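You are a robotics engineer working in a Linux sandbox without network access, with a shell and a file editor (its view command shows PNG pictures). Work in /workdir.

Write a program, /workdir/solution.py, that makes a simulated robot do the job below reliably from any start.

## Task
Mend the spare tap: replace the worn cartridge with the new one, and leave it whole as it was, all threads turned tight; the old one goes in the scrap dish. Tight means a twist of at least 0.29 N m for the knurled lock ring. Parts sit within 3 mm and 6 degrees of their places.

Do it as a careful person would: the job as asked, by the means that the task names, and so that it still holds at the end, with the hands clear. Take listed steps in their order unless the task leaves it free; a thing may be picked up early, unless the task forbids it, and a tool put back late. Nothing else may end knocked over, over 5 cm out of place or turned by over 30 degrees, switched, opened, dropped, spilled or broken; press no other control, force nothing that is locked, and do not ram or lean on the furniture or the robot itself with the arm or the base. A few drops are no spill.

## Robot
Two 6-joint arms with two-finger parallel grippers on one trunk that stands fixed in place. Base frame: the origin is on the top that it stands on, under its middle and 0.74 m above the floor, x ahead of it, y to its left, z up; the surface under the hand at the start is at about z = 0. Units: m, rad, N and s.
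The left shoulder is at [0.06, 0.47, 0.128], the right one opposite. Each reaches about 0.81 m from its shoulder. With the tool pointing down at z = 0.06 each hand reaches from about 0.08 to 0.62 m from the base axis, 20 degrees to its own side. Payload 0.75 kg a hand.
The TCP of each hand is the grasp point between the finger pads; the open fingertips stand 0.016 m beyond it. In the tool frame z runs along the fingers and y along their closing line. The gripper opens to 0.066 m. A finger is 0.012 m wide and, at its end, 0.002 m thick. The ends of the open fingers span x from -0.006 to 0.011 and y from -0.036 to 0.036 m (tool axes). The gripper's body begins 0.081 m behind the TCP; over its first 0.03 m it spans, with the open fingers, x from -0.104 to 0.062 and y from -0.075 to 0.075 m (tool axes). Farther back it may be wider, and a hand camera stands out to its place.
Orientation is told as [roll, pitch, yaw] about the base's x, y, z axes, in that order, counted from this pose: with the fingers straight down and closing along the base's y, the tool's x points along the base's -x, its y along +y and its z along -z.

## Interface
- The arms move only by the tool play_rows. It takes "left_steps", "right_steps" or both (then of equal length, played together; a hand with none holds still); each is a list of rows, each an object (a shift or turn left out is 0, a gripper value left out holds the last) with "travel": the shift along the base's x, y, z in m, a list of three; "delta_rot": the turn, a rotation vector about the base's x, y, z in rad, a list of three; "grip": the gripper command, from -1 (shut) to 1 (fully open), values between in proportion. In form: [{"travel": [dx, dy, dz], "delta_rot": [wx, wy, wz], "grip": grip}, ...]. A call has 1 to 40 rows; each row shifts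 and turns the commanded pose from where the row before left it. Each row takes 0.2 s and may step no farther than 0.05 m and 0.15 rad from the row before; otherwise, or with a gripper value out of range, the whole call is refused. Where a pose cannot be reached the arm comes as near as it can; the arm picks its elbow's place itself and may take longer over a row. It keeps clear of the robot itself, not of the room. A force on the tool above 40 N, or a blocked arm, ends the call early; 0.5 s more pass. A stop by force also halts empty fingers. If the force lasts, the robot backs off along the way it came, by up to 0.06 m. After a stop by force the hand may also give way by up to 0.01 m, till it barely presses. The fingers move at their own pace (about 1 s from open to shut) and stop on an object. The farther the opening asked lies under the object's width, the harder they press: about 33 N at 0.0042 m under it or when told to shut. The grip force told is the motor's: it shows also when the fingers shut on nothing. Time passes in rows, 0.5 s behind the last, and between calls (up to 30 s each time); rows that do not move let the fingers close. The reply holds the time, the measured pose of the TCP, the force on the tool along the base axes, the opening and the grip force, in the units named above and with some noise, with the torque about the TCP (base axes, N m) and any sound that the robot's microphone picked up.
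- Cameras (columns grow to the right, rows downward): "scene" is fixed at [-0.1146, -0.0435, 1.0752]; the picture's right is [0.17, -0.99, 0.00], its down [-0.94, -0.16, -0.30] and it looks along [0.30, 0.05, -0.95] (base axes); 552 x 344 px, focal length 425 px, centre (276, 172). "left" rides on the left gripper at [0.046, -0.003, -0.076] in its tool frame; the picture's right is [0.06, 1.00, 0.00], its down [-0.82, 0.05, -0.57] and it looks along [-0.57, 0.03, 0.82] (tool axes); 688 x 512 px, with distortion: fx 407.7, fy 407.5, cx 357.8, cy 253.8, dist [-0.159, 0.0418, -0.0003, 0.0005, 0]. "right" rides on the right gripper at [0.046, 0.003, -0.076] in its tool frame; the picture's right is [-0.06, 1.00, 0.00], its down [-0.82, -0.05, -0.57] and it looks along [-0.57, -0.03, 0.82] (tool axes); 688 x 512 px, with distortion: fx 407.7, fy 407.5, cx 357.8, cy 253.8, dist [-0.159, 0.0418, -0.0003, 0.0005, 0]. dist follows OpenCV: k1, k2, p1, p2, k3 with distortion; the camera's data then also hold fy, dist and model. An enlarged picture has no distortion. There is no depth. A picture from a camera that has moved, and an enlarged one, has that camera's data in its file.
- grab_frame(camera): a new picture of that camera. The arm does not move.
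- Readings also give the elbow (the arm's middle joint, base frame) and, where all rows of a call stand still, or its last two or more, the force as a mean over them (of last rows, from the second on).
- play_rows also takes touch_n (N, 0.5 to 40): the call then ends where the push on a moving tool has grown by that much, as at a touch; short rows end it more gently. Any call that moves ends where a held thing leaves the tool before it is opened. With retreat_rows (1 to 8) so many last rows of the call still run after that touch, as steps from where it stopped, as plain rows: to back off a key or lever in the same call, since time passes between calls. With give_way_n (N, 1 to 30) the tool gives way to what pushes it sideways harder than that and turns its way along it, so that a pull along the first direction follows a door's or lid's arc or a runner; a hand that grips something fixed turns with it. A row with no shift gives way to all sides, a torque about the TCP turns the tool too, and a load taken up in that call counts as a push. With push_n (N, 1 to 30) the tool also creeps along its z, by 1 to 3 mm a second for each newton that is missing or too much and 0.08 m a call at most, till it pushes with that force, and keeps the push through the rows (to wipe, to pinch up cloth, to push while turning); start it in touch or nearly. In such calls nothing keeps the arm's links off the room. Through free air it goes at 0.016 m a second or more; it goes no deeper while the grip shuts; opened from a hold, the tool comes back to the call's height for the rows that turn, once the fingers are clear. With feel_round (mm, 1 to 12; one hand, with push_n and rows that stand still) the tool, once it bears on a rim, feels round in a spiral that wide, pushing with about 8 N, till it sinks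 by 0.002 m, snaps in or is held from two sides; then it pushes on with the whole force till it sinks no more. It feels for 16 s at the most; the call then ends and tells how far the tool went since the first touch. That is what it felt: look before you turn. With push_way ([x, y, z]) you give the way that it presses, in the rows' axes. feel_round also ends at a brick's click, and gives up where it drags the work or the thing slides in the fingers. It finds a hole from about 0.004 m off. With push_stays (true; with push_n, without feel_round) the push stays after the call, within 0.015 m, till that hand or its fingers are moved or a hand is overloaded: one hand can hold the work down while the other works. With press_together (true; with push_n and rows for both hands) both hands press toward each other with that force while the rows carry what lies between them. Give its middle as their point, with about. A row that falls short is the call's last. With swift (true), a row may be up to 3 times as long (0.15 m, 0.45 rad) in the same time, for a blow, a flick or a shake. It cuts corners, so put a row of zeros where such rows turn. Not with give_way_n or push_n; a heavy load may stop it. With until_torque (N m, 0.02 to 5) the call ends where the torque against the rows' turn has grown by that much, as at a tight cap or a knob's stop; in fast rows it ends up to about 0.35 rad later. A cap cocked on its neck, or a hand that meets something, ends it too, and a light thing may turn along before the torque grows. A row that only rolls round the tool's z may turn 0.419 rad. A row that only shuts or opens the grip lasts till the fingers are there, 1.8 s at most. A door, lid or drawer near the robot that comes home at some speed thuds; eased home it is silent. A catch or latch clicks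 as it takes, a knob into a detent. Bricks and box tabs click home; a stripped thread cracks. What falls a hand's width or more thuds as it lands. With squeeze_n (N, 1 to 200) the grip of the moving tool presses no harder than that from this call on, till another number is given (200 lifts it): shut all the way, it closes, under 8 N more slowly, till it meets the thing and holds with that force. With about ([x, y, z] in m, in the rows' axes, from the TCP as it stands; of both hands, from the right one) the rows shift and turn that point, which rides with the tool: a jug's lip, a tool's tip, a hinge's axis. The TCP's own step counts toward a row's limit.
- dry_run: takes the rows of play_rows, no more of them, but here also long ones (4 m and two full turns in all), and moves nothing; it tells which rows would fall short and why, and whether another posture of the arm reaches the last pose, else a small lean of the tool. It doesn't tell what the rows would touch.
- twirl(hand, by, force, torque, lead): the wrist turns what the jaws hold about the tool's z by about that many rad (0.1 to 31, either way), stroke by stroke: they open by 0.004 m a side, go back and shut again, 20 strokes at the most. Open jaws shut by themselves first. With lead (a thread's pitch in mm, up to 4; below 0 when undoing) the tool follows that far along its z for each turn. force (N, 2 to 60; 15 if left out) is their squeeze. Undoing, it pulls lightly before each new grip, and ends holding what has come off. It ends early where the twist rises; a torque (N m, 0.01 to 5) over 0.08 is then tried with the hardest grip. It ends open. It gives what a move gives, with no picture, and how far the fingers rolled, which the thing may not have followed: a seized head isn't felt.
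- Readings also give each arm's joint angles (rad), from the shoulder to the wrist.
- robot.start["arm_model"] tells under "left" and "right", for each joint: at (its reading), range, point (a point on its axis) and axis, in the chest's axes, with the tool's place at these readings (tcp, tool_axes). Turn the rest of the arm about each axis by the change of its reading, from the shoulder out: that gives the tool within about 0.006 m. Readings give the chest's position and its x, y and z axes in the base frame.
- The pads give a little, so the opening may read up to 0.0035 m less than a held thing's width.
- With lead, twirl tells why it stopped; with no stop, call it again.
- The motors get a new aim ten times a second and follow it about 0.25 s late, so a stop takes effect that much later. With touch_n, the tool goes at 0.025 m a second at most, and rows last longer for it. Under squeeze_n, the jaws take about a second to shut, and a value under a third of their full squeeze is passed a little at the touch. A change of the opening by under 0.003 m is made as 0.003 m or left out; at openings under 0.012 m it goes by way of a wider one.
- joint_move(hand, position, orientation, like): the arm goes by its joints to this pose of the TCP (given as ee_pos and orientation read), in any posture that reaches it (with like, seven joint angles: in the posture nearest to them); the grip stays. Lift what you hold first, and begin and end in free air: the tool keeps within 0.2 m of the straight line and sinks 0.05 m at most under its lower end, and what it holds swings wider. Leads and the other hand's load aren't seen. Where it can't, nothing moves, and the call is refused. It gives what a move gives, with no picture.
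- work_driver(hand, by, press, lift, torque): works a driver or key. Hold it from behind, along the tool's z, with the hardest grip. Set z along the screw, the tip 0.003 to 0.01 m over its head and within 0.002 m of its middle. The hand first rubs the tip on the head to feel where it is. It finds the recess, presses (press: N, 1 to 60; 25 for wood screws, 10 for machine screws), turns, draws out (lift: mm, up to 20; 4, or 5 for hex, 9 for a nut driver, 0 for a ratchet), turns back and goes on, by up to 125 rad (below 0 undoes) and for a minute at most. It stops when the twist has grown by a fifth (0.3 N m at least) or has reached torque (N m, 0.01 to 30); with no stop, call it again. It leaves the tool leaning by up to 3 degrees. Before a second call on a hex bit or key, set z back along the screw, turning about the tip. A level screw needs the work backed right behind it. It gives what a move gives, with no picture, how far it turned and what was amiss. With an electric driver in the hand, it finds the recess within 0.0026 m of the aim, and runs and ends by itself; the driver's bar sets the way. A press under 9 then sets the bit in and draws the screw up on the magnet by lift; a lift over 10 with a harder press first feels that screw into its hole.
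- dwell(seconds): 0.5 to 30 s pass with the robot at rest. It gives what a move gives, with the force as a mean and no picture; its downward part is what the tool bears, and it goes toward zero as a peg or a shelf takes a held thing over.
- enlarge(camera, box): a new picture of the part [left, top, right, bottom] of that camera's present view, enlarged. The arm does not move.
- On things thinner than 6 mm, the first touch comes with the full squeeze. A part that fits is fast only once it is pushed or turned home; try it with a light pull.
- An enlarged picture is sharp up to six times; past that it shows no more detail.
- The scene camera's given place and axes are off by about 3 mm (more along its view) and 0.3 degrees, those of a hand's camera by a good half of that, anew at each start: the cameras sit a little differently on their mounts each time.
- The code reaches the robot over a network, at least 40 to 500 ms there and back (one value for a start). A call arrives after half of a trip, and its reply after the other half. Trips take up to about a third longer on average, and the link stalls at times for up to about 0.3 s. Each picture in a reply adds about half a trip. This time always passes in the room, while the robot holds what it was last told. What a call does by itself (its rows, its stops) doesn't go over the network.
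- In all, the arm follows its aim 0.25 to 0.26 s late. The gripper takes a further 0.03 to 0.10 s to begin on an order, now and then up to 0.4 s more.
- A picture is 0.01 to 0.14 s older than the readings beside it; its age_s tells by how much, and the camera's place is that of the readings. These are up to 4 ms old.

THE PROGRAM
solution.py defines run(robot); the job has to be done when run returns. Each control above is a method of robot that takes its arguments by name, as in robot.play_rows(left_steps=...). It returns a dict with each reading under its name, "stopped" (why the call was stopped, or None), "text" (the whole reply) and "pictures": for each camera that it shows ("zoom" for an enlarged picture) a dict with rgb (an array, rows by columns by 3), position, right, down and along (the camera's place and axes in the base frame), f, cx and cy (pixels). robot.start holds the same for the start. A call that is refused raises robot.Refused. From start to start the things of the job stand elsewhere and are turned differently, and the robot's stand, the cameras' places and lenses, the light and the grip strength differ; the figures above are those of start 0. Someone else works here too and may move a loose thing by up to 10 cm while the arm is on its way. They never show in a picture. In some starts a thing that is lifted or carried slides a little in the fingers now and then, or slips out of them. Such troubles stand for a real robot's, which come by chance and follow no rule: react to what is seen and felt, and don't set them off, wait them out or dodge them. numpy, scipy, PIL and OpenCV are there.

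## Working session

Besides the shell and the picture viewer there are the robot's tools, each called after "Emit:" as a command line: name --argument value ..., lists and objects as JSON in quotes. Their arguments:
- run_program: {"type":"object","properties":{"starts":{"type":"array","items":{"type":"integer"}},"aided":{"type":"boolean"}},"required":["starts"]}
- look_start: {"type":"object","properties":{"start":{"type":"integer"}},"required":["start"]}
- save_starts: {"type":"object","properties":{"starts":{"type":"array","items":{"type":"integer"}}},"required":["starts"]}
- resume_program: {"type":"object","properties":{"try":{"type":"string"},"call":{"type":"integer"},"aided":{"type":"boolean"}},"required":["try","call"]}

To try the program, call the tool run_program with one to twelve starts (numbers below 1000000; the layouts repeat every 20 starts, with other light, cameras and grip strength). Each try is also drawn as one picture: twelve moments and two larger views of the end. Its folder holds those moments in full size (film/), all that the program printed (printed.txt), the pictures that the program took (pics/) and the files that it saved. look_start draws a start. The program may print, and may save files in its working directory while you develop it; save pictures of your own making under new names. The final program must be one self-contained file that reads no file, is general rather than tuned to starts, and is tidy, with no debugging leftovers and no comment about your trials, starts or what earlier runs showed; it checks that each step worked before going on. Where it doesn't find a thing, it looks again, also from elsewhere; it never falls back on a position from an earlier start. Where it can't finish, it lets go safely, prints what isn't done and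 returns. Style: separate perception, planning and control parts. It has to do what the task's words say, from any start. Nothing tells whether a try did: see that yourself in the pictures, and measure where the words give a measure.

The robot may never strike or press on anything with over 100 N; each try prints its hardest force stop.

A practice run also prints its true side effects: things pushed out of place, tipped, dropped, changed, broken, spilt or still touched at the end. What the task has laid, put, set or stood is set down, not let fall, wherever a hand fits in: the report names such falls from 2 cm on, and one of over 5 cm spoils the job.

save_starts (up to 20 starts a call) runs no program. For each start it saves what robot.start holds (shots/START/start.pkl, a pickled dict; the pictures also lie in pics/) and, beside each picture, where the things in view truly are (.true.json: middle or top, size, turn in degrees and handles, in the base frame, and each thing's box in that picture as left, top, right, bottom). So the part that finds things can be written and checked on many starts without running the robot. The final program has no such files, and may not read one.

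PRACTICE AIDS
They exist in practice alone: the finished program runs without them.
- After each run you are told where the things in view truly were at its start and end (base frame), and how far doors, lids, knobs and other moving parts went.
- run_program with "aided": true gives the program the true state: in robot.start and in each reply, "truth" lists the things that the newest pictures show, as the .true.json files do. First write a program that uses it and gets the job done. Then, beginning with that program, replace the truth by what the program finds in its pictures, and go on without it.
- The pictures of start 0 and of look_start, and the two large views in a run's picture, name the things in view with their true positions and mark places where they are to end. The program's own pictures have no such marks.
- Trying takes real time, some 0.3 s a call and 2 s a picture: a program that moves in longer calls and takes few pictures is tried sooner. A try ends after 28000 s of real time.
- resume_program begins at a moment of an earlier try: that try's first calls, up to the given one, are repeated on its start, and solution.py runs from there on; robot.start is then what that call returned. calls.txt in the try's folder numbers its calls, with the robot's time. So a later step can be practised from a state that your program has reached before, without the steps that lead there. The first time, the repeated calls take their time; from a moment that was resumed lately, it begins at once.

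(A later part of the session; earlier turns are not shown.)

View /workdir/pics/z1.png

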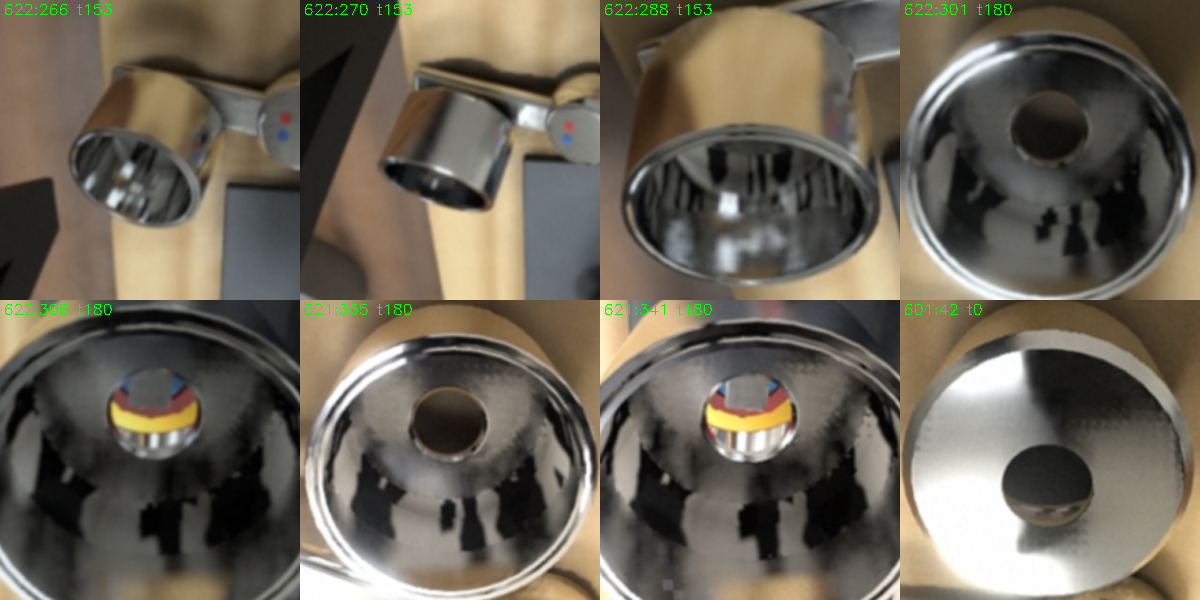

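```bash
cd /workdir && show(){ grep -v "Wnear" runs/049_start$1/notes.txt | sed '/Traceback/,$d' | sed -n "/$2/,\$p" | sed 's/ st \[.*//; s/ slide.*//; s/ inn.*//' | tail -n +$4 | head -$3 | cut -c1-125; }; echo 623; show 623 "DROP worn" 14 23; echo 631; show 631 "DROP lock" 12 23; echo 628; show 628 "DROP cover" 14 25;  echo 624; show 624 "DROP heat" 16 7
```

```text
623
  look 153 l at [-30 269 170] 193 0.96
    fallen worn cartridge 0.70 502 [-139.6  -19.3   17.4] err [16.4 32.7 36.9] 0.6 truetilt 90 99s
  look 155 l at [109 400 171] 175 0.99
    fallen worn cartridge 0.70 502 [-139.6  -19.3   17.4] err [16.4 32.7 36.9] 0.6 truetilt 90 104s
  look 157 r at [-131  -75   88] 95 0.99
    near worn cartridge 0.62 100 [-139.2  -18.9   17.1] err [16.8 33.1 36.6] 0.3 truetilt 90
  ODDpick 157 r worn cartridge w19 cost 225 [-159  -63   26] yaw 61 pitch -1 roll -26
  SHORT 158 right hand out of reach, approached as far as the arm can row 9 (row 9: the arm would meet the robot's body; shor
Trying again: the right hand was stopped on its way.
  look 162 r at [-131  -78   87] 92 0.98
    near worn cartridge 0.61 100 [-139.1  -18.7   16.9] err [16.9 33.3 36.4] 0.1 truetilt 90
  ODDpick 162 r worn cartridge w19 cost 225 [-159  -63   25] yaw 61 pitch -0 roll -26
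  SHORT 163 right hand out of reach, approached as far as the arm can row 9 (row 9: the arm would meet the robot's body; shor
Trying again: the right hand was stopped on its way.
631
  look 200 r at [ -29 -269  170] 188 0.97
    fallen lock ring 0.64 556 [-154.7   89.     1.4] err [-0.7 -0.   0.9] (yaw 34) 74s
  look 202 r at [ 108 -399  169] 157 0.99
    fallen lock ring 0.65 590 [-154.7   89.     1.4] err [-0.7 -0.   0.9] (yaw 34) 66s
Trying again: the left arm cannot reach a pose.
Trying again: the left arm cannot reach a pose.
Trying again: the left arm cannot reach a pose.
Trying again: the left arm cannot reach a pose.
Trying again: the left arm cannot reach a pose.
Trying again: the left arm cannot reach a pose.
Trying again: the left arm cannot reach a pose.
Trying again: the left arm cannot reach a pose.
628
  look 63 r at [ 110 -401  171] 143 0.98
    fallen cover dome 0.77 361 [-31.5 375.5   0.2] err [0.5 0.5 0.2] (yaw 54) 129s
  SHORT 64 left hand out of reach, approached as far as the arm can row 7 (row 7: the arm would meet the robot's body; short 
Trying again: the left hand was stopped on its way.
  SHORT 67 left hand out of reach, approached as far as the arm can row 2 (row 2: the arm would meet the robot's body; short 
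Trying again: the left hand was stopped on its way.
  SHORT 70 left hand out of reach, approached as far as the arm can row 2 (row 2: the arm would meet the robot's body; short 
Trying again: the left hand was stopped on its way.
  SHORT 72 left hand out of reach, approached as far as the arm can row 2 (row 2: the arm would meet the robot's body; short 
Trying again: the left hand was stopped on its way.
  SHORT 74 left hand out of reach, approached as far as the arm can row 2 (row 2: the arm would meet the robot's body; short 
Trying again: the left hand was stopped on its way.
  SHORT 76 left hand out of reach, approached as far as the arm can row 2 (row 2: the arm would meet the robot's body; short 
Trying again: the left hand was stopped on its way.
624
  look 383 l at [  0 219 212] 230 0.95
    fallen heat limit ring 0.85 129 [12.1 77.3 19. ] err [-0.9  0.3  2.5] (yaw -2) 3s
  look 385 l at [ 13  77 134] 107 0.85
    near heat limit ring 0.00 0 [12.1 77.3 19. ] err [-0.9  0.3  2.5] (yaw -2)
    standing heat limit ring 0.00 70 [30.2 96.1 16.3] err [17.2 19.1 -0.2] (yaw -2)
Trying again: the heat limit ring is not where it should be.
  look 388 l at [  0 110 215] 201 0.91
    fallen heat limit ring 0.50 50 [ 9.7 95.3 32.5] err [-3.3 18.3 16. ] (yaw -2)
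  look 390 l at [-50 170 199] 197 0.95
    fallen heat limit ring 0.58 85 [13.4 76.2 13.9] err [ 0.4 -0.8 -2.6] (yaw -2) 1s
  look 392 l at [  0 220 211] 232 0.95
    fallen heat limit ring 0.89 129 [12.7 76.7 18.3] err [-0.3 -0.3  1.8] (yaw -2) 3s
  look 394 l at [ 14  76 133] 106 0.83
    near heat limit ring 0.00 0 [12.7 76.7 18.3] err [-0.3 -0.3  1.8] (yaw -2)
    standing heat limit ring 0.00 61 [ 11.9 101.7  16.4] err [-1.1 24.7 -0.1] (yaw -2)
Trying again: the heat limit ring is not where it should be.
```

```bash
cd /workdir && cat src/*.py > solution.py && wc -l src/*.py && python3 dev/lint.py solution.py; ls; ls runs | tail -20
```

```text
   140 src/00_head.py
    80 src/10_model.py
   195 src/20_camera.py
   203 src/21_bench.py
   290 src/22_shape.py
    55 src/23_parts.py
    87 src/30_calib.py
   357 src/35_plan.py
   148 src/40_arm.py
   106 src/41_hand.py
   453 src/50_job.py
    14 src/90_run.py
  2128 total
unused def run
blank mm
blank remembered
blank Solid
blank Calibration
blank across
blank Link
blank Worker
blank Job
dups [] undefined []
2129 lines
dev
final_v1.py
old
pics
runs
shots
solution.py
src
src_v1
src_v2
src_v3
src_v4
start0
047_start601
047_start606
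047_start607
047_start611
047_start614
047_start616
047_start618
048_start607
049_start620
049_start621
049_start622
049_start623
049_start624
049_start625
049_start626
049_start627
049_start628
049_start631
049_start634
049_start636
```

```bash
cd /workdir && cat src/00_head.py src/10_model.py src/20_camera.py src/21_bench.py
```

```text
"""Replace the cartridge of the spare tap.

The tap is taken apart from the top down, the cartridges are swapped and the
parts go back on in the order of the leaflet.

All places are given in the bench frame: its origin lies on the table under the
tap's axis, x points to the tap's back plate, y along the board to the pegs, z up.
"""
import collections
import contextlib
import copy
import functools
import itertools
from dataclasses import dataclass, replace

import cv2
import numpy as np
from scipy.spatial import ConvexHull
from scipy.spatial.distance import cdist
from scipy.spatial.transform import Rotation

MM = 0.001
DEG = np.pi / 180
UP = np.array([0.0, 0.0, 1.0])
FINGERS_DOWN = np.diag([-1.0, 1.0, -1.0])


class Failure(Exception):
    """A step that cannot be finished."""


class Setback(Exception):
    """A step that went wrong and can be tried again."""


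# =============================================================================
# Geometry
# =============================================================================

def mm(*values):
    return np.array(values, float) * MM


def unit(vectors):
    return vectors / (np.linalg.norm(vectors, axis=-1, keepdims=True) + 1e-12)


def level_distance(a, b):
    return np.linalg.norm((a - b)[..., :2], axis=-1)


def turn(rotvec):
    return cv2.Rodrigues(np.array(rotvec, float))[0]


def rotvec_of(matrix):
    return Rotation.from_matrix(matrix).as_rotvec()


def wrap(angle, period=2 * np.pi):
    return (angle + period / 2) % period - period / 2


@dataclass
class Pose:
    """A place p and the axes R (as columns) of a frame."""
    p: np.ndarray
    R: np.ndarray

    def __matmul__(self, other):
        return Pose(self.p + self.R @ other.p, self.R @ other.R)

    def inverse(self):
        return Pose(-self.R.T @ self.p, self.R.T)

    def apply(self, points):
        return np.asarray(points) @ self.R.T + self.p

    def moved(self, twist):
        """Shifted by twist[:3] and turned about its own place by twist[3:]."""
        return Pose(self.p + twist[:3], turn(twist[3:]) @ self.R)

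    def shifted(self, shift):
        return Pose(self.p + shift, self.R)

    def twist_to(self, other):
        return np.r_[other.p - self.p, rotvec_of(other.R @ self.R.T)]

    def distance_to(self, other, lever, upward=1.0):
        """How far another pose is, where a turn counts as its way on a lever, and height only in part."""
        return np.linalg.norm(self.twist_to(other) * [1, 1, upward, lever, lever, lever])

    def angle_to(self, other):
        return np.linalg.norm(self.twist_to(other)[3:])

    def raised_to(self, height):
        return Pose(np.r_[self.p[:2], height], self.R)

    def turned(self, angle):
        """Turned about the upright through its own place."""
        return Pose(self.p, turn(angle * UP) @ self.R)

    @property
    def yaw(self):
        return np.arctan2(-self.R[0, 1], self.R[1, 1])

    @property
    def tilt(self):
        """The angle between its z and the upright."""
        return np.arccos(np.clip(self.R[2, 2], -1, 1))


ORIGIN = Pose(np.zeros(3), np.eye(3))


def upright(place, yaw=0.0):
    return Pose(np.array(place, float), turn(yaw * UP))


def swing(angle):
    """A turn about y, the line along which the fingers close."""
    return ORIGIN.moved(np.array([0, 0, 0, 0, angle, 0]))


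def tool_pose(place, yaw):
    """The tool at a place with its fingers straight down."""
    return Pose(np.array(place, float), turn(yaw * UP) @ FINGERS_DOWN)


def lattice(reach, step):
    """Level shifts on a square grid."""
    ticks = np.arange(-round(reach / step), round(reach / step) + 1) * step
    return np.stack(np.meshgrid(ticks, ticks, [0.0]), -1).reshape(-1, 3)


def spins(period, step):
    """Turns about the upright, a step apart, that fill a period."""
    return [turn(angle * UP) for angle in np.arange(0, period - 1e-6 if period else step, step)]


# =============================================================================
# Models of the bench and the robot
# =============================================================================

BOARD_TOP = 9 * MM
BOARD_X, BOARD_Y = mm(-115.1, 84.8), 335.4 * MM
PLATE_X, PLATE_Y, PLATE_TOP = mm(-55.1, 70), 109.5 * MM, 16.4 * MM
WALL_FRONT, WALL_TOP = 64.6 * MM, 108.6 * MM
BODY_DOTS = {"red": mm(12, 60, 86.9), "blue": mm(12, -60, 86.9)}

# A finger at full opening, in the tool frame: three edges at its tip with their free sides.
FULL_OPENING = 66 * MM
FINGER_REACH = 16 * MM
PINCH = 9 * MM    # how far beyond the TCP the pads pinch
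FINGER_EDGES = ((mm(8.15, 34.5, 16.1), mm(10.55, 39.8, 4.1), (1, 0, 1)),
                (mm(6.7, 33, 16.1), mm(-1.9, 33, 16.1), (0, -1, 0)),
                (mm(-1.9, 33, 16.1), mm(-8.7, 34.8, -4.9), (-0.3, -1, 0)))
# Corners of two convex pieces that cover a finger and its carriage in the hand's picture.
FINGER_HULLS = (mm((8, 33, 17), (8, 36, 17), (-3, 33, 17), (-22, 34, -40), (20, 66, -44), (0, 66, -44)),
                mm((20, 37, -44), (20, 66, -44), (-22, 34, -40), (10, 66, -62), (-22, 34, -62)))
# Cuts through a finger: z, then from and to which x, and from and to which y beyond half the opening.
FINGER_CUTS = mm((-75, -20, 20, 8, 28), (-50, -26, 28, 6, 28), (-5, -9, 12, 2, 10), (16, -3, 8, 0, 2))
# The gripper's rail, camera, motor, bracket and wrist: from and to which x, y and z.
HAND_BOXES = mm(((-21, 21), (-77, 77), (-100, -75)), ((20, 62), (-12, 12), (-95, -72)),
                ((-40, 14), (-30, 30), (-137, -100)), ((-112, -40), (-26, 26), (-138, -97)),
                ((-37, 37), (-37, 37), (-230, -137)))
GAZE = np.array([-0.57, 0.0, 0.82])    # where a hand's camera looks, in the tool's axes
STEEP = 0.45    # the least downward part of that at which its picture shows the bench well

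JOINTS = [0, 1, 3, 4, 5, 6]
STIFFNESS = np.array([150.0, 300.0, 300.0, 40.0, 70.0, 20.0])    # N m / rad
SWING_LIMIT = 1.338    # past this angle of the first joint the arm meets the robot's body
FOLD_LIMIT = 162 * DEG    # and past this one of the elbow the hand does
ELBOW_ROOM = 85 * MM    # how far the left elbow may stand out past its shoulder, toward the room's wall


def ground_under(places):
    """The height of the stand's plate, the board or the table at each place."""
    x, y = places[..., 0], abs(places[..., 1])
    return np.select([(x > PLATE_X[0]) & (x < PLATE_X[1]) & (y < PLATE_Y),
                      (x > BOARD_X[0]) & (x < BOARD_X[1]) & (y < BOARD_Y)], [PLATE_TOP, BOARD_TOP], 0.0)


def surroundings(places):
    """The height to stay above at each place, for the leaflet behind the board and the basket beside it."""
    x, y = places[..., 0], places[..., 1]
    leaflet = np.clip((x - 100 * MM) / np.tan(20 * DEG), 0, 265 * MM) * (abs(y) < 305 * MM)
    return np.maximum(leaflet, 100 * MM * (y < -385 * MM) * (x > 40 * MM))


class Chain:
    """An arm's kinematics as the robot reckons them."""

    def __init__(self, start, side):
        model = start["arm_model"][side]
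        chest = Pose(np.array(start["chest position"]), np.array(start["chest axes"], float).T)
        self.at = np.array(model["at"])[JOINTS]
        self.limits = np.array(model["range"])[JOINTS]
        self.points = chest.apply(np.array(model["point"])[JOINTS])
        self.axes = unit(np.array(model["axis"])[JOINTS] @ chest.R.T)
        u, _, vt = np.linalg.svd(np.array(model["tool_axes"]).T)
        self.tool = chest @ Pose(np.array(model["tcp"]), u @ vt)

    def forward(self, q):
        """The tool's pose and its Jacobian."""
        link, points, axes = ORIGIN, [], []
        for point, axis, angle in zip(self.points, self.axes, q - self.at):
            points.append(link.apply(point))
            axes.append(link.R @ axis)
            rotation = turn(axis * angle)
            link = link @ Pose(point - rotation @ point, rotation)
        pose = link @ self.tool
        return pose, np.hstack([np.cross(axes, pose.p - np.array(points)), axes]).T


def levers(q):
    """How far the upper arm and the forearm each reach out level."""
    return 0.3 * np.sin(q[1]) + 0.06 * np.cos(q[1]), 0.3 * np.sin(q[1] + q[2])


# =============================================================================
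# Perception: pictures and edges
# =============================================================================

def remembered(method):
    """Works a picture's map out only once."""
    def lookup(self, argument):
        key = method.__name__, argument
        if key not in self.kept:
            self.kept[key] = method(self, argument)
    return lookup


class Picture:
    """An image with its lens, and the camera's pose as the robot reads it."""

    def __init__(self, data):
        self.rgb = cv2.GaussianBlur(np.asarray(data["rgb"], np.float32), (0, 0), 0.8)
        self.size = np.array(self.rgb.shape[1::-1])
        u, _, vt = np.linalg.svd(np.array([data["right"], data["down"], data["along"]], float).T)
        self.pose = Pose(np.array(data["position"], float), u @ vt)
        self.focal = np.array([data["f"], data.get("fy", data["f"])], float)
        self.centre = np.array([data["cx"], data["cy"]], float) - 0.5
        self.dist = np.array(data.get("dist", np.zeros(5)), float)
        self.mask = np.ones(self.rgb.shape[:2], bool)
        self.kept = {}

    def at(self, pose):
        """The same picture with its camera put at another pose."""
        other = copy.copy(self)
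        other.pose = pose
        return other

    def project(self, points):
        local = (np.asarray(points) - self.pose.p) @ self.pose.R
        xy = local[..., :2] / np.maximum(local[..., 2:], 1e-3)
        x, y = xy[..., 0], xy[..., 1]
        r2 = np.minimum(x * x + y * y, 2.0)
        k1, k2, p1, p2, k3 = self.dist
        gain = 1 + r2 * (k1 + r2 * (k2 + r2 * k3))
        u = x * gain + 2 * p1 * x * y + p2 * (r2 + 2 * x * x)
        v = y * gain + p1 * (r2 + 2 * y * y) + 2 * p2 * x * y
        return np.stack([u, v], -1) * self.focal + self.centre

    def shows(self, pixels, margin=5, masked=True):
        """Which pixels lie in the picture and are not behind the fingers."""
        inside = ((pixels > margin) & (pixels < self.size - margin - 1)).all(-1)
        if not masked:
            return inside
        index = np.where(inside[..., None], pixels, 0).astype(int)
        return inside & self.mask[index[..., 1], index[..., 0]]

    def normals(self, points, tangents, outward):
        """Pixels of edge points, and the edges' normals in the picture."""
        pixels = self.project(points)
        along = unit(self.project(points + 1e-4 * tangents) - pixels)
        normal = np.stack([-along[..., 1], along[..., 0]], -1)
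        side = ((self.project(points + 1e-4 * outward) - pixels) * normal).sum(-1, keepdims=True)
        return pixels, normal * np.where(side < 0, -1, 1)

    @remembered
    def tone(self, name):
        """A one-channel image of how light, or how warm and light, each pixel is."""
        weights = {"light": (0.5, 0.5, 0), "warm": (2, 0, -1.2)}[name]
        return np.maximum(self.rgb @ np.float32(weights), 0)

    @remembered
    def colour(self, name):
        """How strongly each pixel has the named colour; from 1 on it clearly has it."""
        r, g, b = self.rgb.transpose(2, 0, 1)
        if name == "yellow":
            return (np.minimum(r, 1.25 * g) - b) / (r + 10) / 0.55
        if name == "grey":
            return 2 - abs(r - b) / (r + 10) / 0.3
        return {"red": r - g - 0.8 * abs(g - b), "blue": b - r, "olive": 4 * (g - b)}[name] / 25

    @remembered
    def dots(self, colour):
        """Middles of the small round blobs of a colour."""
        strength = self.colour(colour)
        count, labels, stats, _ = cv2.connectedComponentsWithStats((strength > 1).astype(np.uint8))
        dots = []
        for label in range(1, count):
            x, y, w, h, area = stats[label]
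            if not (15 <= area <= 1500 and area > 0.6 * w * h and max(w, h) < 2.2 * min(w, h)):
                continue
            window = slice(max(y - 3, 0), y + h + 3), slice(max(x - 3, 0), x + w + 3)
            blob = labels[window] == label
            level = strength[window] / np.percentile(strength[window][blob], 80)
            weight = np.clip((level - 0.35) / 0.3, 0, 1) * cv2.dilate(blob.astype(np.uint8), np.ones((5, 5)))
            moments = cv2.moments(weight.astype(np.float32))
            dots.append([window[1].start + moments["m10"] / moments["m00"],
                         window[0].start + moments["m01"] / moments["m00"]])
        return np.array(dots).reshape(-1, 2)

    def dot_near(self, colour, point, reach):
        """The pixel of the dot that lies within reach of where a point shows, or None."""
        misses = np.linalg.norm(self.dots(colour) - self.project(point), axis=1)
        return self.dots(colour)[misses.argmin()] if misses.min(initial=reach) < reach else None

    @remembered
    def grain(self, blur):
        """The direction of the nearby edges as the cosine and sine of twice their normal's angle."""
        dy, dx = np.gradient(self.rgb, axis=(0, 1))
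        xx, yy, xy = (dx * dx).sum(2), (dy * dy).sum(2), (dx * dy).sum(2)
        grain = np.dstack([xx - yy, 2 * xy]) / (xx + yy + 60)[..., None]
        return cv2.GaussianBlur(grain, (0, 0), blur) * max(1.0, blur / 2)


def sample(image, pixels):
    """Bilinear values of an image at pixels of any array shape."""
    flat = np.asarray(pixels, np.float32).reshape(-1, 2)
    count, width = len(flat), 1024
    grid = np.zeros((count // width + 1, width, 2), np.float32)
    grid.reshape(-1, 2)[:count] = flat
    values = cv2.remap(image, grid, None, cv2.INTER_LINEAR, borderMode=cv2.BORDER_REPLICATE)
    return values.reshape((-1,) + image.shape[2:])[:count].reshape(pixels.shape[:-1] + image.shape[2:])


def find_edges(image, pixels, normals, reach):
    """Offset and strength of the best edge within reach along each normal.

    In a one-channel image the edge must rise along the normal; in a colour
    image any change of colour counts.
    """
    if not len(pixels):
        return np.zeros(0), np.zeros(0)
    steps = np.arange(-reach - 1.5, reach + 1.51, 0.5)
    along = np.stack([-normals[:, 1], normals[:, 0]], 1)
    grid = (pixels[:, None, None] + steps[None, :, None, None] * normals[:, None, None]
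            + np.arange(-2.0, 2.1)[None, None, :, None] * along[:, None, None])
    profile = sample(image, grid).mean(2)
    rise = profile[:, 4:] - profile[:, :-4]
    if rise.ndim == 3:
        rise = np.linalg.norm(rise, axis=2)
    steps = steps[3:-3]
    before, middle, after = rise[:, :-2], rise[:, 1:-1], rise[:, 2:]
    peaks = np.where((middle >= before) & (middle >= after), middle, 0)
    best = (np.sqrt(np.maximum(peaks, 0)) * np.exp(-0.5 * (steps / reach) ** 2)).argmax(1)
    pick = np.arange(len(pixels)), best
    bend = np.minimum(before[pick] - 2 * middle[pick] + after[pick], -1e-6)
    return steps[best] + 0.5 * np.clip(0.5 * (before[pick] - after[pick]) / bend, -1, 1), peaks[pick]


@dataclass
class Edges:
    """Points on edges, with the edges' directions and the side that is brighter."""
    points: np.ndarray
    tangents: np.ndarray
    outward: np.ndarray

    @staticmethod
    def line(start, end, outward, count):
        points = np.linspace(start, end, count + 2)[1:-1]
        return Edges(points, np.tile(unit(end - start), (count, 1)), np.tile(np.array(outward, float), (count, 1)))

    @staticmethod
    def circle(radius, height, count, sign=1):
        angles = (np.arange(count) + 0.5) * 2 * np.pi / count
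        radial = np.stack([np.cos(angles), np.sin(angles), 0 * angles], 1)
        return Edges(radius * radial + height * UP, np.cross(UP, radial), sign * radial)

    @staticmethod
    def join(groups):
        return Edges(*(np.vstack([getattr(g, name) for g in groups]) for name in ("points", "tangents", "outward")))

    def __getitem__(self, keep):
        return Edges(self.points[keep], self.tangents[keep], self.outward[keep])

    def __len__(self):
        return len(self.points)

    def placed(self, pose):
        return Edges(pose.apply(self.points), self.tangents @ pose.R.T, self.outward @ pose.R.T)

    def match(self, picture, image, reach, least):
        """The edge points that were found, with their pixels and normals."""
        pixels, normals = picture.normals(self.points, self.tangents, self.outward)
        offset, strength = find_edges(image, pixels, normals, reach)
        found = (strength > least) & picture.shows(pixels)
        return found, (pixels + offset[:, None] * normals)[found], normals[found]


def robust_fit(residual, x, information, scale, weights=1.0):
    """Gauss-Newton with Cauchy weights and a prior at zero; gives x and the data's information."""
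    for _ in range(3):
        r = residual(x)
        jacobian = np.array([(residual(x + 1e-6 * e) - r) / 1e-6 for e in np.eye(len(x))]).T
        weighted = jacobian.T * weights / (1 + (r / scale) ** 2)
        normal = weighted @ jacobian
        x = x - np.linalg.solve(normal + information, weighted @ r + information @ x)
    return x, normal


# =============================================================================
# Perception: the bench and the fingers
# =============================================================================

BENCH_TONES = "light", "warm"    # the board is lighter than the table, wood is warmer than the stand


def board_edges():
    lines = []
    for side in (1, -1):
        start, end = (np.array([x, side * BOARD_Y, BOARD_TOP]) for x in BOARD_X)
        lines.append(Edges.line(start, end, (0, -side, 0), 30))
    for x, inward in zip(BOARD_X, (1, -1)):
        start, end = (np.array([x, y, BOARD_TOP]) for y in (-BOARD_Y, BOARD_Y))
        lines.append(Edges.line(start, end, (inward, 0, 0), 90))
    return Edges.join(lines)


def stand_edges(eye):
    """The outline of the tap's dark stand as it shows from eye."""
    def line(start, end, outward, count):
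        return Edges.line(np.array(start), np.array(end), outward, count)

    front, back = PLATE_X
    z = BOARD_TOP if eye[0] < front else PLATE_TOP
    lines = [line((front, -PLATE_Y, z), (front, PLATE_Y, z), (-1, 0, 0), 40)]
    if eye[0] < back:
        lines.append(line((back, -PLATE_Y, WALL_TOP), (back, PLATE_Y, WALL_TOP), (1, 0, 0), 30))
    if eye[0] < WALL_FRONT - 15 * MM:
        lines.append(line((WALL_FRONT, -PLATE_Y, WALL_TOP), (WALL_FRONT, PLATE_Y, WALL_TOP), (1, 0, 0), 16))
    for side in (1, -1):
        y, outside = side * PLATE_Y, side * eye[1] > PLATE_Y
        z, x = (BOARD_TOP, back) if outside else (PLATE_TOP, WALL_FRONT)
        lines += [line((front, y, z), (0.05, y, z), (0, side, 0), 24),
                  line((x, y, 0.02), (x, y, WALL_TOP), (outside, side * (not outside), 0), 12)]
    return Edges.join(lines)


def behind_wall(points, eye):
    share = (PLATE_X[1] - 2 * MM - points[:, 0]) / (eye[0] - points[:, 0] + 1e-9)
    crossing = points + (eye - points) * share[:, None]
    return ((share > 0) & (share < 1) & (abs(points[:, 0] - PLATE_X[1]) > 6 * MM)
            & (abs(crossing[:, 1]) < PLATE_Y + 4 * MM) & (crossing[:, 2] < WALL_TOP + 3 * MM))


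def stand_pose(offset):
    """The stand's frame from its offset (x, y, turn) on the board."""
    return upright((offset[0], offset[1], 0), offset[2])


def unhidden(edges, picture, stand, things):
    """Those of the bench's edges that neither the stand's wall nor one of the things (shape, pose) covers."""
    edges, eye = edges[picture.shows(picture.project(edges.points))], picture.pose.p
    walled = behind_wall(stand.inverse().apply(edges.points), stand.inverse().apply(eye))
    return edges[~walled & ~covered(edges.points, eye, things, 2 * MM)]


def visible_bench(picture, stand, things):
    """The board's edges and the stand's, as far as they show."""
    outline = stand_edges(stand.inverse().apply(picture.pose.p)).placed(stand)
    return [unhidden(edges, picture, stand, things) for edges in (board_edges(), outline)]


def edge_score(picture, slopes, edges):
    """How well edges agree with the picture's gradient."""
    pixels, normals = picture.normals(edges.points, edges.tangents, edges.outward)
    rise = (sample(slopes, pixels) * normals).sum(-1)
    return (np.tanh(rise) * picture.shows(pixels)).sum(-1)


def slopes_of(image, blur):
    """Gradient of the smoothed log image, scaled so that a clear edge gives about 1."""
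    smooth = cv2.GaussianBlur(np.log(image + 10), (0, 0), blur)
    return np.dstack(np.gradient(smooth)[::-1]) * blur * 6


@dataclass
class CameraFit:
    """A change of the camera's pose (six numbers) and of the stand's offset (three)."""
    change: np.ndarray
    information: np.ndarray
    inliers: int
    share: float


def refine_camera(picture, offset, change, covariance, things, reaches):
    """Moves the camera and the stand till the bench's edges and dots fit."""
    prior = np.linalg.inv(covariance)
    for reach in reaches:
        view, stand = picture.at(picture.pose.moved(change[:6])), stand_pose(offset + change[6:])
        groups = visible_bench(view, stand, things)
        expected = sum(map(len, groups))
        if expected < 12:
            return CameraFit(change, np.zeros((9, 9)), 0, 0.0)
        matches = [edges.match(view, picture.tone(tone), reach, 8) for edges, tone in zip(groups, BENCH_TONES)]
        found, pixels, normals = (np.concatenate(parts) for parts in zip(*matches))
        points, on_stand = Edges.join(groups).points[found], (np.arange(expected) >= len(groups[0]))[found]
        for colour, spot in BODY_DOTS.items():
            point = stand.apply(spot)
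            if (dot := view.dot_near(colour, point, reach)) is not None and view.shows(view.project(point), 10):
                points, pixels = np.vstack([points, point, point]), np.vstack([pixels, dot, dot])
                normals, on_stand = np.vstack([normals, 2 * np.eye(2)]), np.r_[on_stand, True, True]

        def residual(x):
            moved = np.where(on_stand[:, None], (stand_pose(offset + x[6:]) @ stand.inverse()).apply(points), points)
            return ((picture.at(picture.pose.moved(x[:6])).project(moved) - pixels) * normals).sum(1)

        change, information = robust_fit(residual, change, prior, reach / 4)
    inliers = int((abs(residual(change)) < 0.8).sum())
    return CameraFit(change, information, inliers, inliers / expected)


def fit_camera(picture, offset, covariance, things):
    """The correction of a camera's expected pose that the bench in its picture asks for."""
    best = refine_camera(picture, offset, np.zeros(9), covariance, things, (8, 4, 3, 2))
    if np.sqrt(np.trace(covariance[3:6, 3:6])) < 0.015 and best.share > 0.75:
        return best
    changes = np.random.default_rng(0).multivariate_normal(np.zeros(9), covariance, 2000)
    views, scores = [picture.at(picture.pose.moved(change[:6])) for change in changes], 0
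    outlines = board_edges(), stand_edges(picture.pose.p).placed(stand_pose(offset))
    for edges, tone in zip(outlines, BENCH_TONES):
        slopes = slopes_of(picture.tone(tone), 5)
        edges = edges[~covered(edges.points, picture.pose.p, things)][::2]
        scores += np.array([edge_score(view, slopes, edges) for view in views])
    fits = [refine_camera(picture, offset, changes[i], covariance, things, (16, 8, 4, 3, 2))
            for i in np.argsort(-scores)[:8]]
    return max([best] + fits, key=lambda f: f.inliers - 0.5 * f.change @ np.linalg.solve(covariance, f.change))


def bench_guesses(picture):
    """Poses of the bench in the robot's frame at which its outline suits a picture, the best first."""
    cell, half = 5 * MM, 72
    xs, ys = np.arange(-0.35, 0.95, cell), np.arange(-0.8, 0.8, cell)
    pixels = picture.project(np.stack(np.meshgrid(xs, ys, [BOARD_TOP], indexing="ij"), -1)[:, :, 0])
    slopes = slopes_of(sample(picture.rgb[..., 0].copy(), pixels), 1.3)[..., ::-1]
    size = np.linalg.norm(slopes, axis=2, keepdims=True)
    slopes = (slopes * np.tanh(size) / (size + 1e-6) * picture.shows(pixels, 2)[..., None]).astype(np.float32)
    outline = Edges.join([board_edges()] + 2 * [stand_edges(np.zeros(3))])
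    outline = outline[outline.points[:, 2] <= PLATE_TOP]
    peaks = []
    for yaw in np.radians(np.arange(-180, 180, 1.5)):
        edges = outline.placed(upright(np.zeros(3), yaw))
        stamp = np.zeros((2 * half + 1, 2 * half + 1, 2), np.float32)
        np.add.at(stamp, tuple((np.round(edges.points[:, :2] / cell).astype(int) + half).T), edges.outward[:, :2])
        scores = cv2.matchTemplate(slopes, stamp, cv2.TM_CCORR)
        for _ in range(4):
            _, score, _, (j, i) = cv2.minMaxLoc(scores)
            peaks.append((score, upright([xs[i + half], ys[j + half], 0], yaw)))
            cv2.circle(scores, (j, i), 5, 0, -1)
    guesses = []
    for _, bench in sorted(peaks, key=lambda peak: -peak[0]):
        if all(np.linalg.norm(bench.p - g.p) > 20 * MM or abs(wrap(bench.yaw - g.yaw)) > 5 * DEG for g in guesses):
            guesses.append(bench)
            yield bench


def find_bench(picture):
    """The bench frame in the robot's frame, from a picture of the scene camera, or None."""
    covariance = np.diag([0.03] * 6 + [0.002, 0.002, 0.005]) ** 2
    best, score = None, 35
    for bench in itertools.islice(bench_guesses(picture), 40):
        view = picture.at(bench.inverse() @ picture.pose)
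        fit = refine_camera(view, np.zeros(3), np.zeros(9), covariance, [(TAP_SHAPE, ORIGIN)], (8, 5, 3, 2, 2))
        found = picture.pose @ view.pose.moved(fit.change[:6]).inverse()
        if fit.inliers * fit.share ** 2 > score and found.tilt < 8 * DEG:
            best, score = upright(found.p * [1, 1, 0], found.yaw), fit.inliers * fit.share ** 2
    return best


def finger_edges(opening):
    lines = []
    for side in (1, -1):
        mirror, shift = np.array([1, side, 1]), np.array([0, side * (opening - FULL_OPENING) / 2, 0])
        for start, end, outward in FINGER_EDGES:
            lines.append(Edges.line(start * mirror + shift, end * mirror + shift, outward * mirror, 14)[1:-1])
    return Edges.join(lines)


def fit_mount(picture, opening):
    """The camera's true pose on the tool, from the fingertips; picture.pose is the stated one."""
    image, edges, shift = picture.rgb[..., 0].copy(), finger_edges(opening), np.zeros(3)
    for reach in (20, 12, 6, 3, 3):
        found, pixels, normals = edges.match(picture.at(picture.pose.shifted(shift)), image, reach, 12)

        def residual(x):
            return ((picture.at(picture.pose.shifted(x)).project(edges.points[found]) - pixels) * normals).sum(1)

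        shift, information = robust_fit(residual, shift, np.eye(3) / (3 * MM) ** 2, reach / 4)
    good = (abs(residual(shift)) < 0.7).sum() > 0.6 * len(edges)
    return picture.pose.shifted(shift) if good and np.linalg.eigvalsh(information)[0] > (0.3 * MM) ** -2 else None


def finger_mask(picture, opening):
    """The pixels that the fingers leave free; picture.pose is the camera's pose on the tool."""
    fingers = np.zeros(picture.mask.shape, np.uint8)
    for side in (1, -1):
        for corners in FINGER_HULLS:
            corners = (corners + [0, (opening - FULL_OPENING) / 2, 0]) * [1, side, 1]
            pixels = np.clip(picture.project(corners), -3000, 3000)
            cv2.fillConvexPoly(fingers, cv2.convexHull(pixels.astype(np.int32)), 1)
    return cv2.dilate(fingers, np.ones((9, 9), np.uint8)) == 0
```

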